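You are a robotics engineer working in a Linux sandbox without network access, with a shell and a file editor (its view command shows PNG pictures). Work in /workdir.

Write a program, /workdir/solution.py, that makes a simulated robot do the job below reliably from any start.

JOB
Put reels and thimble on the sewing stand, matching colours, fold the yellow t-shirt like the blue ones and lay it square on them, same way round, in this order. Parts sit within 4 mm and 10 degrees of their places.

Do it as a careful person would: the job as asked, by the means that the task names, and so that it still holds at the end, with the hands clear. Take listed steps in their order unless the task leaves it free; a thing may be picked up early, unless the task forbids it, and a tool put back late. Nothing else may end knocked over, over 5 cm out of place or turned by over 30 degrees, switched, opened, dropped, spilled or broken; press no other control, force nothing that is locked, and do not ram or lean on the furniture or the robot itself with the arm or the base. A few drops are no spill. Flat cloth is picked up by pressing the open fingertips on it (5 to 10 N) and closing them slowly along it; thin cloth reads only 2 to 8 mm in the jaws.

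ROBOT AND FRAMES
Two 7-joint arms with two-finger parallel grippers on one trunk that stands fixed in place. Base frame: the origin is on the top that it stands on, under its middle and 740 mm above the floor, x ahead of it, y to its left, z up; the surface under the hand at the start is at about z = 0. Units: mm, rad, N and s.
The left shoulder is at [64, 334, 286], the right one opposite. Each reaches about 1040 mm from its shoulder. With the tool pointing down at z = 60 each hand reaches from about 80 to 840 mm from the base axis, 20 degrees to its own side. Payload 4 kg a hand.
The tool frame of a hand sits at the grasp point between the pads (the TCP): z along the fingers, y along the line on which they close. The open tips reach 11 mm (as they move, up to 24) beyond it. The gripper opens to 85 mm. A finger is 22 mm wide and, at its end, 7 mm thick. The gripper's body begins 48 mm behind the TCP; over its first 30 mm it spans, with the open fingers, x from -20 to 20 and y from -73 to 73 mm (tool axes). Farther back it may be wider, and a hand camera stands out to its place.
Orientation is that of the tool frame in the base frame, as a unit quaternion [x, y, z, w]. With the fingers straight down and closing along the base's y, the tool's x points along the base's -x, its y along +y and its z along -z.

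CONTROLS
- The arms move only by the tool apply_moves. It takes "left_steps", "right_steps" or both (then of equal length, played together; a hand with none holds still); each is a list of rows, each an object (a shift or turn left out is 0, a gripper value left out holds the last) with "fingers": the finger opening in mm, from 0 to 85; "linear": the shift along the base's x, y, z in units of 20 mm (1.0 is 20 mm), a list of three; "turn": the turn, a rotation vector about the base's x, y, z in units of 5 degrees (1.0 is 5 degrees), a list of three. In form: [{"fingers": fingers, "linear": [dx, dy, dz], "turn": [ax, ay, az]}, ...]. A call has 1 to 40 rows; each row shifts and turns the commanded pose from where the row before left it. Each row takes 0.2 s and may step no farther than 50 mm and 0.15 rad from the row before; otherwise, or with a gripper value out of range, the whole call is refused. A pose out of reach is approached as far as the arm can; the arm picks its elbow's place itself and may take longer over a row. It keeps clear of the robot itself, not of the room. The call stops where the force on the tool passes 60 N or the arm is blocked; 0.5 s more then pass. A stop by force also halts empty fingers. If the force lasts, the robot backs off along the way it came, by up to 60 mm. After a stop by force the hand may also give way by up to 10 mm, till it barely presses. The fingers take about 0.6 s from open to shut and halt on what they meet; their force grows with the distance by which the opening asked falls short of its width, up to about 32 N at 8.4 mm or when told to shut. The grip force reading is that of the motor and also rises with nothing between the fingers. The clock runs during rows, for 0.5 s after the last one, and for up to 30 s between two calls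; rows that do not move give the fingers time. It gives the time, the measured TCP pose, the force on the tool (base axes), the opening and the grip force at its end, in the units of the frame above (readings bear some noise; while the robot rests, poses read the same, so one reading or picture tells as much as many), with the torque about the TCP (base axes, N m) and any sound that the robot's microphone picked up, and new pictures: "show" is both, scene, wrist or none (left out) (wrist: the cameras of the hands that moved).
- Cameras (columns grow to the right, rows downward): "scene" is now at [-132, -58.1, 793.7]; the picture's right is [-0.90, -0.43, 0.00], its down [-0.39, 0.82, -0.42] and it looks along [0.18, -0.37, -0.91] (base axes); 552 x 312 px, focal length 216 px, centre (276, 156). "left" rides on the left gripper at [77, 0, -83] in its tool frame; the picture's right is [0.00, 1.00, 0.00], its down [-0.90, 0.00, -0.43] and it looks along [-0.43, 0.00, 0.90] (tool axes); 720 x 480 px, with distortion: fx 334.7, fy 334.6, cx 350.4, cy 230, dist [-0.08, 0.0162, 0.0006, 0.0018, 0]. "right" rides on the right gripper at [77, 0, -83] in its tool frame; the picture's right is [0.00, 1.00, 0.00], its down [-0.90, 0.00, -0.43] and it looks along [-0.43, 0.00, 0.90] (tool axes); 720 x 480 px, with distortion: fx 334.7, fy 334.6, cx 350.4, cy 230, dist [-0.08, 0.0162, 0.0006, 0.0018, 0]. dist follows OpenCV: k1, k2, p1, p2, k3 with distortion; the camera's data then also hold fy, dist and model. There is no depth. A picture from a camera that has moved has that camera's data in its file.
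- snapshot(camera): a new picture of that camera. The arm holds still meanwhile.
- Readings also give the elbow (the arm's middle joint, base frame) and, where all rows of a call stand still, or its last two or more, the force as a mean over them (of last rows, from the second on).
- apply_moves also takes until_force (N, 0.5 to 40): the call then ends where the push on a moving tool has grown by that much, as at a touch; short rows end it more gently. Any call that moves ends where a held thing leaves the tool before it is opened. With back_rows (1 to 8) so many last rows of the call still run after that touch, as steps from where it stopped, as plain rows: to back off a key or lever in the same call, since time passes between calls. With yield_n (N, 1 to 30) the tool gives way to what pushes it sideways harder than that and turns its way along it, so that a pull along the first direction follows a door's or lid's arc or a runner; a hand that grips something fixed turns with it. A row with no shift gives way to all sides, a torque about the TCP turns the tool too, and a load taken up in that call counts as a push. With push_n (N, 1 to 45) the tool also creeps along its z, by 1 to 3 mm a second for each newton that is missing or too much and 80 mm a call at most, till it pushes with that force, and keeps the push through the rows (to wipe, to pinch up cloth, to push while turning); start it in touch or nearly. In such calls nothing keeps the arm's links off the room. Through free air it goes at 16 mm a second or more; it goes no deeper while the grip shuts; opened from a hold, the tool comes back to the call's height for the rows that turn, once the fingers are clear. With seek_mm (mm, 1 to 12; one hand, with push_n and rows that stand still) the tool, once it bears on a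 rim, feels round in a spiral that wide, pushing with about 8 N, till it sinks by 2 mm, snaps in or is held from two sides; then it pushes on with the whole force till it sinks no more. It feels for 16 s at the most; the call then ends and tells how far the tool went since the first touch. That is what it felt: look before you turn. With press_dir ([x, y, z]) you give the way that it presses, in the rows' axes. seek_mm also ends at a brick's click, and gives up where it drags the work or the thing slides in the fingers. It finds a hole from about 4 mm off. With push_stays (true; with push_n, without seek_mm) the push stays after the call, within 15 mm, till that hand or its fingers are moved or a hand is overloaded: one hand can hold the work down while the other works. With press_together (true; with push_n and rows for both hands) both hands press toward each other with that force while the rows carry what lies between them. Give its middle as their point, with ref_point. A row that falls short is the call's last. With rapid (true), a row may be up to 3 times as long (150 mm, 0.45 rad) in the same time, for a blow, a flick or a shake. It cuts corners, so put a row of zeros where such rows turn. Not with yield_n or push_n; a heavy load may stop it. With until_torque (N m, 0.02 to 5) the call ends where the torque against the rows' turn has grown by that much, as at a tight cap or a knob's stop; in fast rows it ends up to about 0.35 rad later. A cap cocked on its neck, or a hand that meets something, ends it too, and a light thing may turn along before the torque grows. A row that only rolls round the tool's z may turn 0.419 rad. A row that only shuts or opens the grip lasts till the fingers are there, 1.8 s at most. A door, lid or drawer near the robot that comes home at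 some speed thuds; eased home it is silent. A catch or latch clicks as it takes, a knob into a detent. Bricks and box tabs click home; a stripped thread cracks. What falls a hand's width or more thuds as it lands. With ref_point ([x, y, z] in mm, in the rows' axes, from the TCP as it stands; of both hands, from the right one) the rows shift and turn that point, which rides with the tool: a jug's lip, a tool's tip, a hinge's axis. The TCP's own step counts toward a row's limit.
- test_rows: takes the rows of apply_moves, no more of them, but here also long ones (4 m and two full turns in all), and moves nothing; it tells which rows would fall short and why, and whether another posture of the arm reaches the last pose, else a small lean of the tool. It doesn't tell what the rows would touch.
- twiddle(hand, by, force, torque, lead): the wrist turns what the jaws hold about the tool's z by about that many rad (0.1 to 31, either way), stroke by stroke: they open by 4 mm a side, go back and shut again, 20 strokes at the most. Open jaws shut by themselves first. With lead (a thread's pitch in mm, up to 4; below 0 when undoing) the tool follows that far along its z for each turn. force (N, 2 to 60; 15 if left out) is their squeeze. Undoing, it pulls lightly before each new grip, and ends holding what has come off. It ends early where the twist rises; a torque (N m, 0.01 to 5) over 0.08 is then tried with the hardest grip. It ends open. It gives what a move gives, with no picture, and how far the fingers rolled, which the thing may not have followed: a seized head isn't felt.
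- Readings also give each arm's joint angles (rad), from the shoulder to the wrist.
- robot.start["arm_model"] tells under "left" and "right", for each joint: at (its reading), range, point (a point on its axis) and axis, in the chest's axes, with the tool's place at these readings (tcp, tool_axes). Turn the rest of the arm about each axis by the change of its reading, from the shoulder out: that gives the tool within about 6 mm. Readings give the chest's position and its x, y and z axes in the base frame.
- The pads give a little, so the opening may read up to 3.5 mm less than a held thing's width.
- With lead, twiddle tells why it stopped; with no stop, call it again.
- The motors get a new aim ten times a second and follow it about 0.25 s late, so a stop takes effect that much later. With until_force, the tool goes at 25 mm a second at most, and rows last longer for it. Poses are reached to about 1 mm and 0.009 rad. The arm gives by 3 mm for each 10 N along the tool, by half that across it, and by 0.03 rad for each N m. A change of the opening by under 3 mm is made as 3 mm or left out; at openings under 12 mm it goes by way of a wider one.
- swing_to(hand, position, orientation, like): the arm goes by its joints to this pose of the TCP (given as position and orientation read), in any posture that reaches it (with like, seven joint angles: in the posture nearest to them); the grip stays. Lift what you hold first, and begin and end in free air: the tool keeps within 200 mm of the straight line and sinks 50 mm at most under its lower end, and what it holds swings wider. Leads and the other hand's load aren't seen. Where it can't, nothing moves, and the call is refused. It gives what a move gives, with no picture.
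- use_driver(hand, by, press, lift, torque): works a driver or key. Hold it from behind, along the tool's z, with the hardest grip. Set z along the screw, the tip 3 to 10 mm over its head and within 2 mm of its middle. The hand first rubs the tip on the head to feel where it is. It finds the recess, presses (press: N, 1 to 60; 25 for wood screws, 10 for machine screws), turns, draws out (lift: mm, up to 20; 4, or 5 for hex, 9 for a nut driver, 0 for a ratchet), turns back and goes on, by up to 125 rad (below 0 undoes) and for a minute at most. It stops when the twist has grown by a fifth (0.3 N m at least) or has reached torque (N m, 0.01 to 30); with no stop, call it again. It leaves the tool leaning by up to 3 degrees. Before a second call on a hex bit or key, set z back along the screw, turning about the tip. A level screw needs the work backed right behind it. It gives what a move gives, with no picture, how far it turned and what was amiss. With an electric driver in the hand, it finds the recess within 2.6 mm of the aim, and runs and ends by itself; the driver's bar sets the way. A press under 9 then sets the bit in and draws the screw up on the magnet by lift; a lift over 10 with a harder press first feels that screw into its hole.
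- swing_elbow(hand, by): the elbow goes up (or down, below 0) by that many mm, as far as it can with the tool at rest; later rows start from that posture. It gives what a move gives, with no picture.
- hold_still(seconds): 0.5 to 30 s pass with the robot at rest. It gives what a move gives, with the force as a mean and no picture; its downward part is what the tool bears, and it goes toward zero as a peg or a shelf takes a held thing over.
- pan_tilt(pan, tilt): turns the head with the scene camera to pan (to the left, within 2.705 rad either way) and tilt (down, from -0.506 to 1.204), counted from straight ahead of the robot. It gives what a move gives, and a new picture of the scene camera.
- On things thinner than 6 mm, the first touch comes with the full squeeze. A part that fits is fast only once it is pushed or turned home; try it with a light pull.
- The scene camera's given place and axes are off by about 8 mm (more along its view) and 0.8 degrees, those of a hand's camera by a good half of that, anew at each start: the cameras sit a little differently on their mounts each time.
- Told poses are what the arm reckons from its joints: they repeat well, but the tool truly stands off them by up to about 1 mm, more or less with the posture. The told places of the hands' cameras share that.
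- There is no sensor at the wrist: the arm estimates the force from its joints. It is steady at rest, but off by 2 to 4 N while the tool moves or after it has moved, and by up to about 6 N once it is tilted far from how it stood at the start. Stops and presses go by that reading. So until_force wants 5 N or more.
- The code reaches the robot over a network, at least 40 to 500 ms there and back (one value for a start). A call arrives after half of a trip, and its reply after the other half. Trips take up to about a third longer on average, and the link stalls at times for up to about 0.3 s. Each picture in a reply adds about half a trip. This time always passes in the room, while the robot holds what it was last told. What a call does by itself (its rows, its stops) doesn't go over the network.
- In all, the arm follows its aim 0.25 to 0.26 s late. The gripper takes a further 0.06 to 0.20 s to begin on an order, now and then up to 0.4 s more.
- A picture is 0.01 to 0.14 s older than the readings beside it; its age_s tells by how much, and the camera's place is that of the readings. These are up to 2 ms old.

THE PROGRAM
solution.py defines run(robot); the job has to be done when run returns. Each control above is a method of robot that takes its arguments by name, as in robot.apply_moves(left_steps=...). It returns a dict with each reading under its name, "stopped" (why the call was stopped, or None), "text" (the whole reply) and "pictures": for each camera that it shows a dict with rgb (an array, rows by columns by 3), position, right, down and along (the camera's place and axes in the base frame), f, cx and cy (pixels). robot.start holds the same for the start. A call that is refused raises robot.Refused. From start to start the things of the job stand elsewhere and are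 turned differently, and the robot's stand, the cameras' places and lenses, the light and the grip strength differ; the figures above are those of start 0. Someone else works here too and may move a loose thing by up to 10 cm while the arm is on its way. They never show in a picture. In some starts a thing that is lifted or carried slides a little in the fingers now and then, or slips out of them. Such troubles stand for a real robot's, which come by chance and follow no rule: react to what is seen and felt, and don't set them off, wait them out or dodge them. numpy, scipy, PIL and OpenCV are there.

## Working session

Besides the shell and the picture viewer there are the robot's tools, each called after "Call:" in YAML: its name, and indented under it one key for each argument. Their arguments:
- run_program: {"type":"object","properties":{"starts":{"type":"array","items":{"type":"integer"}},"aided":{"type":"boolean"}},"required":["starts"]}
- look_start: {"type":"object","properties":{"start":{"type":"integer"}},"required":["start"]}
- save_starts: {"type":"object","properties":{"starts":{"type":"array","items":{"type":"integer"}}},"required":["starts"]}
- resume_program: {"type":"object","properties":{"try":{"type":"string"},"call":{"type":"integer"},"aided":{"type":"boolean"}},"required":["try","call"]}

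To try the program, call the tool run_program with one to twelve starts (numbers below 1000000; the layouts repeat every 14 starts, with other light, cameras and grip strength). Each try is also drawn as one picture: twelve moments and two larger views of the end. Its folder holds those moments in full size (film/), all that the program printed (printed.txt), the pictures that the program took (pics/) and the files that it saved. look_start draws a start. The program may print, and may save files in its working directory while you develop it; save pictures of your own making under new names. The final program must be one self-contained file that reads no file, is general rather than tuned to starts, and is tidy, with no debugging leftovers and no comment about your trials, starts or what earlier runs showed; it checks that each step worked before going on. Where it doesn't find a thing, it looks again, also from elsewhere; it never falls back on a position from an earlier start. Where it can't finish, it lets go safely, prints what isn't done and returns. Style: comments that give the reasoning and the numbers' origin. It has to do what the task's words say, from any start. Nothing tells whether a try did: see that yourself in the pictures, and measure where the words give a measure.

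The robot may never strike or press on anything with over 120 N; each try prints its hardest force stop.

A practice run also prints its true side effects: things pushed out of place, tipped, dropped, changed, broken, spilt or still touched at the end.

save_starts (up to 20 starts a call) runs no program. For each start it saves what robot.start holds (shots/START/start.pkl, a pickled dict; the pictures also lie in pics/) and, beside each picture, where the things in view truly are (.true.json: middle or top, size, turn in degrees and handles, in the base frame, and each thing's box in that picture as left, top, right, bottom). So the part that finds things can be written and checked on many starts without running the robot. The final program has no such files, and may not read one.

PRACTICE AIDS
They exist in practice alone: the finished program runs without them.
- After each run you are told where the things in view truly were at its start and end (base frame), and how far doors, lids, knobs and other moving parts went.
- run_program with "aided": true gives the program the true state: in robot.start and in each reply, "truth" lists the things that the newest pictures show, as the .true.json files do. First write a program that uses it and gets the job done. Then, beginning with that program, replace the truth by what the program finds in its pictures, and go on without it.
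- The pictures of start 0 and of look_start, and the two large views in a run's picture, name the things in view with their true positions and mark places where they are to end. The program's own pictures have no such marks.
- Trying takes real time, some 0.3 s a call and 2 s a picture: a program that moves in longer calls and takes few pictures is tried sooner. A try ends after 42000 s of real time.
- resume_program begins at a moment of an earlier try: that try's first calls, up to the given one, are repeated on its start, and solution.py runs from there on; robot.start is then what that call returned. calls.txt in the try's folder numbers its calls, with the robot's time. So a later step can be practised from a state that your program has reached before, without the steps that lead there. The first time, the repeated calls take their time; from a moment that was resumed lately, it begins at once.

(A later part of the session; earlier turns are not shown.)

```bash
cd /workdir && cat src/f_parts.py
```

```text
# ---------------------------------------------------------------- reels and thimble

LEANS = (0, -0.2, 0.2, -0.35, 0.4, 0.55, 0.7)   # close to its own foot an arm can only come in leaning
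# A quarter turn that starts at this lean keeps both camera and wrist 30 mm over the top.
TIPPING_LEAN = -0.6
CARRY = POST_TOP + 22               # height of a carried part's foot; it may slide 20 mm in the fingers


def grip_reach(height, lean):
    """How far beyond the TCP a part's middle sits when the 22 mm wide fingertips stay 2.5 mm over its foot."""
    return finger_reach(25) - (height / 2 - 2.5 - 11 * np.sin(abs(lean))) / np.cos(lean)


def best_yaw(body, hand, centre, lean, reach, fingers):
    """The cost of the easiest way round to hold a round part at a place, and that grip."""
    keys = [Key(centre, leaning(yaw, lean), fingers, EXACT, reach) for yaw in YAWS]
    return cheapest((grip_cost(body, hand, key), key) for key in keys)


def held_pose(view, R, part):
    """Where a part sits in the fingers, which let it slide and swing only in their own plane."""
    def poses(trials):
        return (part.centre + trials[:, :1] * R[:, 0] + trials[:, 1:2] * R[:, 2],
                Rot.from_rotvec(trials[:, 2:] * R[:, 1]).apply(part.axis))

    def score(trials):
        doubt = 0.012 if part.name == "thimble" else 0.002  # the gleam on brass has edges of its own
        return (edge_strength(view, part_edges(view, part.name, *poses(trials), 0.9), True)
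                - doubt * np.minimum(norm(trials * (1, 1, 30)), 12))

    trials = combinations(np.arange(-8, 8.1, 0.7), np.arange(-4, 18.1, 0.7), np.arange(-0.36, 0.37, 0.06))
    best = climb(score, trials[score(trials).argmax()], (1, 1, 0.07))[0]
    return Part(part.name, *(a[0] for a in poses(best[None])))


class Sewing:
    """Puts each reel on the pin of its colour, then the thimble on the post."""

    def __init__(self, scene, views):
        self.scene, self.body, self.table = scene, scene.body, scene.table
        self.stand = find_stand(views, self.table)
        self.glimpsed = [p.centre for p in upright_parts(views, self.table)]
        self.parts, self.lost = {}, {}
        self.hand = self.origin = self.width = None

    # ---- knowing where things are

    def name_parts(self):
        """The survey shows the reels from above and to 1 cm; their threads need a closer look from aside."""
        def off_stand(point):
            return norm(at(point - self.stand.middle)) > STAND_RADIUS + 8

        while self.glimpsed:
            spot = self.glimpsed.pop()
            if off_stand(spot) and all(norm(p.centre - spot) > 18 for p in self.parts.values()):
                found = upright_parts([self.scene.look_at(spot, 0.5, 290)], self.table, spot)
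                self.parts.update((p.name, p) for p in found if p.name != "reel" and off_stand(p.centre))

    def note_room(self, wanted=None):
        things = [(*p.centre[:2], size(p.name)[0] / 2, size(p.name)[1]) for p in self.parts.values() if p.name != wanted]
        things += [(*seat[:2], REEL_RADIUS, DECK + REEL_HEIGHT) for seat in self.stand.seats.values()]
        things += [(*self.stand.middle[:2], r, z) for r, z in ((STAND_RADIUS, DECK), (THIMBLE_RADIUS, POST_TOP + 5))]
        self.body.room.things["sewing"] = things

    def goal(self, name):
        """The middle of a part in its place; the thimble hangs on the post 6 mm under the post's top."""
        if name == "thimble":
            return at(self.stand.middle, POST_TOP - 6)
        return self.stand.seats[name] + REEL_HEIGHT / 2 * UP

    def missing(self, variant):
        """Finds the stand anew and gives the parts that are not in their places on it."""
        self.stand = self.stand or find_stand(self.scene.survey(variant), self.table)
        if self.stand:
            view = self.scene.look_at(self.stand.middle, 0.22, 260)
            self.stand = find_stand([view], self.table, self.stand.middle) or stand_again(view, self.stand)
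        if not self.stand:
            raise Trouble("the stand is not to be seen")
        self.note_room()
        names = []
        for name in (*THREADS, "thimble"):
            part = part_again(view, Part(name, self.goal(name), UP))
            top, kind = (ring(6, 9), YELLOW) if name == "thimble" else (ring(9, REEL_HEIGHT / 2), WOOD | BROWN)
            if not part or norm(part.centre - self.goal(name)) > 4 or share([view], part.centre + top, kind) < 0.7:
                names.append(name)
        return names

    def search(self, name, variant):
        """Finds a part anew in whatever pose it lies: about where it was lost, else anywhere on the top."""
        def spots():
            if name in self.lost:
                yield self.lost.pop(name)
            yield from peaks(*likely_poses(self.scene.survey(variant), self.table, self.stand, name), 0.12, 150)[:3]

        for spot in spots():
            for _ in range(2):  # far off the middle of the pictures the pose is too rough
                views = [self.scene.look_at(at(spot, 15), 0.5, 280)]
                views.append(self.scene.look_at(at(spot, 15), 0.5, 280, bearing(views[0].eye - spot[:3]) + vec(2, -2)))
                part = stray_part(views, self.table, self.stand, name, spot)
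                if not part or norm(part.centre[:2] - spot[:2]) < 90:
                    break
                spot = part.centre
            if part:
                return self.way_round(part) if name == "thimble" else part
        raise Trouble(f"the {name} part is not to be seen")

    def way_round(self, thimble):
        """Points the thimble's axis to its dome: the other end shows its dark inside."""
        def light(end):
            spot = thimble.centre + THIMBLE_HEIGHT / 2 * end
            view = self.scene.look_at(spot, 0.2, 200) if end[2] > 0.7 else self.scene.look_at(spot, 0.75, 220, [bearing(end)])
            disc = spot + np.vstack([ring(2), ring(5)]) @ facing(view, spot, end)
            return np.median(sample(view.colour, view.project(disc))[:, 2])

        # From above, the dome is at least as bright as the top, and the inside half as bright at most.
        other = np.log(0.7) if thimble.axis[2] > 0.7 else light(-thimble.axis)
        return thimble._replace(axis=thimble.axis * np.sign(light(thimble.axis) - other))

    # ---- handling

    def holding(self):
        return abs(self.body.opening(self.hand) + 2 - self.width) < 4  # the pads give by about 2 mm

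    def pick(self, part, take):
        """Takes a part up after a last look from just above; gives it as it sits in the tool frame."""
        body, hand = self.body, self.hand
        view = self.scene.look_from(hand, take._replace(p=take.p + 70 * UP), take._replace(p=take.p + 45 * UP))
        seen = part_again(view, part)
        if not seen or (part.name in THREADS and thread_colour(view, seen) not in (None, part.name)):
            raise Trouble(f"the {part.name} part is not where it was")
        way = seen.centre - body.position(hand, take.reach)
        body.shift({hand: at(way)})
        body.shift({hand: way[2] * UP}, step=5, until_force=10)
        self.width, R = extent(part, take.R[:, 1]), body.axes(hand)
        if norm(body.position(hand, take.reach) - seen.centre) > 5:
            raise Trouble("the fingers met something on their way down")
        body.grip([hand], self.width - 10)
        if not self.holding():
            raise Trouble(f"the {part.name} part is not in the fingers")
        held = Part(part.name, (seen.centre - body.position(hand)) @ R * (1, 0, 1), part.axis @ R)
        self.origin = Key(body.position(hand), R, take.fingers, EXACT)
        body.shift({hand: (CARRY + extent(part, UP) / 2 - seen.centre[2]) * UP}, step=30)
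        return held

    def set_down(self, put):
        body, hand = self.body, self.hand
        over = put._replace(fingers=None)
        body.travel(hand, over._replace(p=put.p + CARRY * UP), over._replace(p=put.p + 22 * UP))
        body.shift({hand: (put.p - body.position(hand, put.reach))[2] * UP}, step=4, until_force=7)
        self.let_go(put.fingers)

    def let_go(self, opening):
        body, hand = self.body, self.hand
        body.grip([hand], *np.minimum((body.opening(hand) + 5, opening), 85))
        self.origin = None
        body.shift({hand: max(140 - body.position(hand)[2], 1) * UP}, step=25)

    def tip(self, part):
        """Turns a fallen part toward upright by a quarter; from a cramped place it is only moved into the open."""
        body, plans = self.body, []
        for hand in HANDS:
            for quarter, yaw in enumerate(bearing(part.axis) + YAWS[::4]):
                turns = part.axis[2] < -0.7 or quarter == 0 or (quarter == 2 and part.name in THREADS)
                for lean in LEANS + (TIPPING_LEAN,) * int(turns):
                    R = leaning(yaw, lean)
                    take = Key(part.centre, R, extent(part, R[:, 1]) + 14, EXACT, grip_reach(extent(part, UP), lean))
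                    plans.append((grip_cost(body, hand, take) + (lean != TIPPING_LEAN) * (1 + abs(lean)), hand, lean, quarter, take))
        _, self.hand, lean, quarter, take = cheapest(plans)
        spot = self.scene.open_spot(self.hand, part.centre)
        if lean == TIPPING_LEAN:
            height = sum(size(part.name)) - extent(part, UP)
            take = take._replace(reach=max(take.reach, grip_reach(height, lean + np.pi / 2)))
            put = best_yaw(body, self.hand, at(spot, height / 2), lean + np.pi / 2, take.reach, take.fingers)[1]
        else:
            put = best_yaw(body, self.hand, at(spot, extent(part, UP) / 2), TIPPING_LEAN, take.reach, take.fingers)[1]
            put = put._replace(R=leaning(bearing(put.R[:, 0]) + quarter * np.pi / 2, lean))
        body.make_way(self.hand, [take, put])
        self.pick(part, take)
        self.set_down(put)

    def seat(self, part):
        """Takes an upright part to its place."""
        body, (width, height), plans = self.body, size(part.name), []
        for lean in LEANS:
            for hand in sorted(HANDS, key=lambda h: norm(body.arm[h].shoulder - self.stand.middle)):
                if not plans or cheapest(plans)[0] > 0.25 + 3 * lean ** 2:
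                    cost, take = best_yaw(body, hand, part.centre, lean, grip_reach(height, lean), width + 22)
                    more, put = best_yaw(body, hand, self.goal(part.name), lean, take.reach, width + 12)
                    plans.append((cost + more + 3 * lean ** 2, hand, take, put))
        _, self.hand, take, put = cheapest(plans)
        body.make_way(self.hand, [take, put])
        held = self.pick(part, take)
        body.travel(self.hand, put._replace(p=at(put.p, CARRY + height / 2), fingers=None))
        for _ in range(4):
            held, home = self.insert(held)
            if home:
                return self.let_go(put.fingers)
            body.shift({self.hand: 15 * UP})
        raise Trouble(f"the {part.name} part does not go onto its place")

    def insert(self, held):
        """One go from just over the place.  Part and stand are measured in one picture, so its errors cancel."""
        body, hand, name = self.body, self.hand, held.name
        view, tcp, R = self.scene.eyes.look(hand), body.position(hand), body.axes(hand)
        (width, height), top = size(name), POST_TOP if name == "thimble" else PIN_TOP
        part = held_pose(view, R, Part(name, tcp + R @ held.centre, R @ held.axis))
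        held = Part(name, (part.centre - tcp) @ R, part.axis @ R)
        if not self.holding() or (name in THREADS and thread_colour(view, part) not in (None, name)):
            raise Trouble(f"the fingers do not hold the {name} part")
        view.cover(part.centre + np.vstack([ring(width / 2 + 1, z) for z in (-height / 2, height)]))
        stand = stand_again(view, self.stand)
        if not stand:
            raise Trouble("the stand is not where it was")
        self.stand, depth = stand, top + height / 2 - self.goal(name)[2]

        def way():
            return self.goal(name) - body.position(hand) - body.axes(hand) @ held.centre

        R = Rot.from_rotvec(np.cross(part.axis, UP)).as_matrix() @ R
        body.move({hand: Key(self.goal(name) + (depth + 5) * UP - R @ held.centre, R, None, EXACT)}, step=15)
        body.shift({hand: at(way())})
        body.shift({hand: (way()[2] - 1) * UP}, step=4, until_force=7)
        log('   DOWN', way())
        if -way()[2] > depth / 2 and self.holding():
            body.play({hand: [{}] * 2}, push_n=9, seek_mm=4, press_dir=[0, 0, -1])
            log('   SEEK', way())
        return held, -way()[2] < depth / 2  # from half way on it can only slide home

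    def fetch(self, name, variant):
        """One step for a part: onto the stand if it is upright, else toward upright.  Tells whether it is on."""
        self.note_room(name)
        part = self.parts.pop(name, None) or self.search(name, variant)
        if part.axis[2] > 0.7 and norm(part.centre - self.goal(name)) < 4:
            return True
        try:
            (self.seat if part.axis[2] > 0.7 else self.tip)(part)
        except Trouble:
            if self.origin and self.holding():
                self.body.unjam()
                self.set_down(self.origin)
            else:
                self.let_go(self.body.opening(self.hand) + 5)
            raise
        finally:
            self.lost[name] = self.body.position(self.hand)
        return part.axis[2] > 0.7

    def run(self):
        """Gives the parts that are not in their places at the end."""
        names, doubt, checked = [*THREADS, "thimble"], self.stand is None, False
        tries = dict.fromkeys(names, 0)
        for step in range(24):
            try:
                self.body.unjam()
                if doubt:
                    names, doubt, checked = self.missing(step), False, True
                self.name_parts()
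                name = next((name for name in names if tries[name] < 7), None)
                if not name and checked:
                    break
                doubt, checked = not name, False
                if name:
                    tries[name] += 1
                    if self.fetch(name, tries[name]):
                        names.remove(name)
            except Trouble as trouble:
                log('   TROUBLE', trouble)
                doubt = True
        return names
```

```bash
cd /workdir && ls && wc -l src/* && ls old tools exp runs | head -150 && cat tools/mk.sh
```

```text
__pycache__
exp
old
pics
runs
shots
solution.py
src
start0
tools
   108 src/a_base.py
   379 src/b_motion.py
   226 src/c_camera.py
   288 src/d_find.py
   112 src/e_scene.py
   271 src/f_parts.py
   134 src/g_outline.py
   154 src/h_pair.py
   258 src/i_shirt.py
    53 src/z_dev.py
  1983 total
exp:
c1.py
c2.py
c3.py
common.py
e1.py
e2.py
e3.py
e4.py
e5.py
e6.py
e7.py
e8.py
olddev.py
r1.py
r2.py
s1.py

old:
src_015
src_018
src_019
src_019pre
src_020
src_021

runs:
003_start0
004_start9
005_start1
005_start12
005_start6
005_start9
006_start1
006_start12
006_start13
006_start2
006_start3
006_start4
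006_start6
006_start9
007_start20
007_start6
007_start8
007_start9
008_start12
008_start20
008_start26
008_start34
008_start6
008_start9
009_start104
009_start118
009_start132
009_start146
009_start160
009_start20
009_start34
009_start48
009_start6
009_start62
009_start76
009_start90
010_start104
010_start118
010_start132
010_start146
010_start160
010_start20
010_start34
010_start48
010_start6
010_start62
010_start76
010_start90
011_start0
011_start1
011_start10
011_start11
011_start12
011_start13
011_start2
011_start3
011_start4
011_start5
011_start7
011_start8
012_start0
012_start10
012_start16
012_start3
012_start36
012_start5
012_start7
012_start9
013_start0
013_start15
013_start16
013_start22
013_start32
013_start38
013_start39
013_start5
013_start54
013_start55
013_start7
013_start9
014_start1
014_start10
014_start13
014_start15
014_start16
014_start39
014_start54
014_start8
015_start0
015_start13
015_start16
015_start2
015_start20
015_start23
015_start27
015_start30
015_start41
015_start6
015_start8
015_start9
016_start6
017_start9
018_start12
018_start13
018_start16
018_start2
018_start20
018_start23
018_start26
018_start27
018_start3
018_start6
018_start8
018_start9
019_start0
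019_start1
019_start10
019_start11
019_start2
019_start3
019_start4
019_start5
019_start6
#!/bin/bash
# mk.sh exp files... : development build
cd /workdir; cat src/[a-y]_*.py src/z_dev.py "$@" > solution.py; python3 -m py_compile solution.py && echo built
```

```bash
cd /workdir && cat src/i_shirt.py
```

```text
# ---------------------------------------------------------------- folding

PRM = dict(lean=0.0, along=4, open=36, half=80, hx=135, slack=2, top=40, hem=-12, last=22)


class Folding:
    """Spreads the yellow shirt, folds its hem under, and folds its sides under while laying it on the pile.

    Every stage is a pinch with both hands, a lift and a lay; what comes next is decided anew from pictures.
    """

    def __init__(self, scene):
        self.scene, self.body, self.pair = scene, scene.body, Pair(scene)
        self.spots, self.pile, self.lane = scene.cloth, None, None

    # ---- looking

    def roughly(self, name):
        """Where the pile or the shirt is thought to be.  The note is used up: if it was wrong, the top is searched."""
        if name not in self.spots:
            self.scene.note_cloth(self.scene.survey())
        self.body.room.things.pop("shirt", None)
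        if name not in self.spots:
            raise Trouble(f"the {name} is not to be seen")
        return at(self.spots.pop(name))

    def view_pile(self, spot, kind, z):
        return Patch([self.scene.look_at(at(spot, z), 0.0, 430, aims=(0.27, 0.27))], spot, kind, z)

    def find_pile(self):
        spot = self.roughly("pile")
        for _ in range(2):
            patch = self.view_pile(spot, BLUE, PILE_HEIGHT - 4)
            pose, score = patch.matches(lambda poses, slack: patch.fit(FOLDED, poses, slack), 4)[0]
            log('   PILE', pose * (1, 1, 57.3), round(score, 2))
            if score > 0.45 and norm(at(patch.middle - spot)) < 50:
                return self.note_pile(pose)
            spot = patch.middle
        raise Trouble("the pile's outline is not clear")

    def note_pile(self, pose):
        spots = placed(combinations((-62, 0, 62), (-25, -78, -132, -185), [0]), pose)
        self.pile, self.spots["pile"] = pose, spots.mean(0)
        self.body.room.things["pile"] = [(x, y, 38, PILE_HEIGHT + 3) for x, y, _ in spots]

    def look(self):
        for _ in range(3):
            spot = self.roughly("shirt")
            patch = Patch(self.scene.overlook(spot), spot, YELLOW)
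            self.spots["shirt"] = patch.middle
            if norm(patch.middle - spot) < 70:
                break
        return patch

    # ---- spreading

    def find_lane(self):
        """The middle of a strip of the top, along y, on which either hand can trail the shirt."""
        poses = self.scene.table.spots(20, margin=60)
        strip = placed(combinations((-90, 0, 90), np.linspace(-230, 230, 7), [30]), poses)
        gaps = np.minimum(self.body.room.gap(strip), self.scene.table.inside(strip))
        reach = self.pair.awkward(laid_out([Line(0, 0, 0, 0, 220), Line(0, 0, 0, 0, 0), Line(0, 0, 500, 0, -180)], poses))
        self.lane = poses[np.argmin(reach + ((np.maximum(50 - gaps, 0) / 50) ** 2).sum(1))]

    def free(self, points):
        """Whether cloth can be pinched there: on the flat of the top, with room for the fingers."""
        gap = self.body.room.gap
        return (self.scene.table.inside(points) > -8) & (gap(points) > 28) & (gap(points + 90 * UP) > 50)

    def approach(self, spot, opening):
        """Brings the hand that has it easier over a spot; gives that hand and its grip."""
        body = self.body
        options = [(grip_cost(body, h, key) + 0.02 * norm(turn_between(body.axes(h), key.R)), h, key) for h in HANDS
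                   for key in [Key(spot, leaning(yaw), opening, LEVEL, BITE) for yaw in YAWS[::4]]]
        _, hand, key = cheapest(options)
        body.make_way(hand, [key])
        body.travel(hand, key._replace(p=at(key.p, 160)))
        return hand, key

    def grab(self, patch):
        """Takes the shirt anywhere, feeling for it, and from there by a corner."""
        body, spots = self.body, patch.inner(0)[::7]
        room = np.minimum(patch.depth(spots), 30) + 0.3 * np.minimum(body.room.gap(spots), 130)
        spot = spots[np.argmax(room - 0.02 * norm(spots - self.lane) + np.minimum(self.scene.table.inside(spots), 0))]
        hand, key = self.approach(at(spot, 50 if body.room.gap(spot) > 0 else 115), 45)
        body.move({hand: key})
        body.shift({hand: -min(key.p[2], 75) * UP}, step=5, until_force=12)
        body.grip([hand], 0)
        if not self.pair.holds(hand):
            raise Trouble("the fingers shut on nothing")
        return self.trail(hand, 330)

    def trail(self, hand, length):
        """Lets the shirt hang from one hand and draws it along the lane; the other hand takes its far end."""
        body, other = self.body, OTHER[hand]

        def keys(*rows, ahead=0):
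            return [Key(at(self.lane + ahead * X + SIDE[hand] * along * Y, z), DOWN, fingers, LOOSE, BITE) for along, z, fingers in rows]

        self.spots["shirt"] = self.lane
        if body.position(hand)[2] < 200 and norm(at(body.position(hand) - self.lane) * (3, 1, 0)) > 330:
            body.move({hand: Key(at(body.position(hand), 260), None, None, LOOSE)})  # or it would sweep over other things
        body.move({hand: keys((40, max(length - 170, 240), None)), other: keys((-200, 240, None), ahead=25)})
        reply = body.move({hand: keys((-200, length + 30, None), (40, length - 110, None), (270, 170, None)),
                           other: keys((-450, 330, 85), (-300, 280, 85), (-120, 220, 85), ahead=50)}, show="wrist")
        points = Patch([self.scene.eyes.view(other, reply["pictures"][other])], self.lane, YELLOW).inner(0)
        away = norm(points - at(body.position(hand))) * ((points - body.position(hand))[:, 1] * SIDE[hand] < 0)
        end = at(points[away > away.max() - 8].mean(0))
        inward = unit(at(body.position(hand) - end))
        self.pair.pinch({other: Key(end + 5 * inward, leaning(bearing(inward) - SIDE[hand] * np.pi / 2), 30, LEVEL, BITE)})
        return other

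    def aloft(self, half):
        return Line(*self.lane[:2], 330, 0, half)

    def stretch(self):
        """Pulls the hands apart till the cloth between them is taut; gives its length."""
        self.body.shift({h: SIDE[h] * max(280 - self.pair.line().half, 1) * Y for h in HANDS}, step=4, until_force=6)
        log('   LENGTH', round(2 * self.pair.line().half))
        return 2 * self.pair.line().half

    def spread(self, hand):
        """Goes from corner to lowest corner till the hands span the shirt, and lays it down.

        A span of 485 mm or more is its diagonal, which shows collar and sleeves, or runs from cuff to cuff.
        """
        self.pair.yaws = dict.fromkeys(HANDS, 0.0)
        for _ in range(3):
            hand = self.trail(hand, 500)
            self.body.move(self.pair.keys([self.aloft(self.pair.line().half - 5)]))
            if self.stretch() > 485:
                break
        self.draw_in()

    def draw_in(self):
        """Lays the stretched shirt down toward the robot."""
        pair, options = self.pair, []
        # Collar and shoulders must not hang over the edge; where the top is narrow, the rest is heaped.
        for height in (25, 68, 105):
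            path = [Line(0, y, z, -np.pi / 2, pair.line().half - 12) for y, z in ((-380, 355), (-270, 230), (0, height), (0, min(height, 68)))]
            sites = pair.sites(path, [(height - 310, 140, 15), (-60, 240, 10), (10, 250, 10)])
            options += [(cost + height / 20, laid_out(path, site)) for cost, site in sites]
        best = (np.inf, None)
        for cost, lines in sorted(options, key=lambda option: option[0]):
            best = cheapest([best, (cost + self.body.effort(pair.keys(lines[:3]), best[0] - cost), lines)])
        lines = best[1]
        log('   SITE', vec(*[o[0] for o in options]), round(best[0], 1), lines[-2])
        self.spots["shirt"] = at(0.38 * lines[0] + 0.62 * lines[-1])
        pair.lay(pair.sweep(pair.line(), lines[0]), lines)

    # ---- folding

    def fold(self, middle, yaws, take, lines):
        self.pair.yaws = yaws
        self.pair.take(Line(*take), PRM['open'])
        self.spots["shirt"] = at(lines.min(0) + lines.max(0)) / 2
        self.pair.lay(self.pair.route(take, middle, lines[0]), lines)

    def halve(self, patch, pose, face, shoulders):
        """Lifts the shirt by its shoulders, lays the hem half down and comes back over it, front up."""
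        order = 1 if np.sin(pose[2]) < 0 else -1
        take = laid_out([line_through(*shoulders[::order])], pose)[0]
        held = shoulders[:, 1].mean()
        hanging, upper, hem = SHIRT_LENGTH + held, FOLD_LENGTH + held, PRM['hem']
        way = ((hem + 10, hanging + 15), (held - upper - 12, upper), (held - 0.45 * upper, 0.6 * upper), (held - 8, 32), (held, 18))
        path = [Line(0, y, z, face * order * np.pi / 2, take[4] - PRM['slack']) for y, z in way]
        best = (np.inf,)
        for cost, site in sorted(self.pair.sites(path, [(-215, 160, 0), (-170, 200, 5), (-40, 200, 5), (12, 120, 0)]), key=lambda option: option[0]):
            effort, *fold = self.pair.plan([(take, laid_out(path, site))], patch.middle, best[0] - cost)
            if fold:
                after = self.plan_sides(site, lambda x: -FOLD_LENGTH, best[0] - cost - effort)[0]
                best = cheapest([best, (cost + effort + after, fold)])
                log('   OPTION', site * (1, 1, 57.3), vec(cost, effort, after))
        log('   HOLDS', shoulders[:, :2].tolist(), face, order)
        log('   CHOSEN', round(best[0], 1), vec(*best[1][0].values()), best[1][2][-1][[0, 1, 3]])
        self.fold(patch.middle, *best[1])

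    def plan_sides(self, pose, bottom_at, bound=np.inf):
        """A plan to lift the halved shirt along the line of one side fold and lay it on the pile, both sides under."""
        half, folds = PRM['half'], []
        way = [(150, 360, 0), (90, 272, 0), (-28, 258, 0), (-97, 187, 0), (-40, 135, 0), (20, 78, 0.5), (60, 52, 1), (half, PRM['last'], 1)]
        for side, order in combinations((1, -1), (1, -1)):
            bottom = bottom_at(side * half)
            target = vec(*placed((0, -(bottom + FOLD_LENGTH) / 2 + 2, 0), self.pile)[:2], self.pile[2])

            def line(x, z, lean):
                spots = [vec(side * x, y, z) for y in (-7 - PRM['top'], bottom + 16)]
                return line_through(*spots[::int(order)], -side * lean * PRM['lean'] * X)

            lines = laid_out([line(x, PILE_HEIGHT + z, lean) for x, z, lean in way], target)
            lines[:-1, 4] -= 2
            folds.append((laid_out([line(half, 0, 0)], pose)[0], lines))
        return self.pair.plan(folds, placed((0, -110, 0), pose), bound)

    def finish(self, patch, pose):
        cost, *fold = self.plan_sides(pose, lambda x: patch.span(pose, [x])[1][0])
        log('   CHOSEN', round(cost, 1), vec(*fold[0].values()), fold[1][[0, 1, 3]], fold[2][-1][[0, 1, 3]])
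        self.fold(placed((0, -110, 0), pose), *fold)

    # ---- the whole

    def neat(self):
        """Whether the shirt lies on the pile as asked."""
        patch = self.view_pile(placed((0, -FOLD_LENGTH / 2, 0), self.pile), YELLOW, PILE_HEIGHT + 14)
        self.spots["shirt"], flaws = patch.middle, patch.flaws(self.pile)
        log('   NEAT', {k: round(float(v), 2) for k, v in flaws.items()})
        return max(flaws.values()) < 1

    def advance(self, afresh):
        """Takes the shirt one stage on from how it lies; tells whether it is done."""
        if self.pile is None:
            self.find_pile()
            self.find_lane()
        patch = self.look()
        if afresh or patch.area < 55000:    # a heap; the halved shirt covers 75000 square mm
            self.spread(self.grab(patch))
            return False
        pose, face = patch.collar()
        if face > 0 and (halved := patch.halved(pose)) is not None:
            self.find_pile()
            self.finish(patch, halved)
            return self.neat()
        if face and (shoulders := patch.shoulders(pose, self.free)) is not None:
            self.halve(patch, pose, face, shoulders)
        else:
            hand, key = self.approach(patch.sleeve(self.free), 30)
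            self.pair.pinch({hand: key})
            self.spread(hand)
        return False

    def put_down(self):
        """Lowers whatever the hands hold onto the lane, and lets go."""
        body = self.body
        holding = [h for h in HANDS if self.pair.holds(h) and body.position(h)[2] > 80]
        with suppress(Trouble):
            if holding:
                self.spots["shirt"] = self.lane
                body.move({h: [Key(at(self.lane + SIDE[h] * 120 * Y, z), DOWN, None, LOOSE) for z in (300, 70 if h in holding else 300)]
                           for h in HANDS})
        with suppress(Trouble):
            self.pair.let_go(HANDS)

    def run(self):
        """Tells whether the shirt ends folded on the pile."""
        mishaps = 0
        for _ in range(30):
            try:
                self.body.unjam()
                if self.advance(afresh=mishaps > 1):
                    return True
                mishaps = 0
            except Trouble as trouble:
                log('   TROUBLE', trouble)
                mishaps += 1
                self.put_down()
        return False
```

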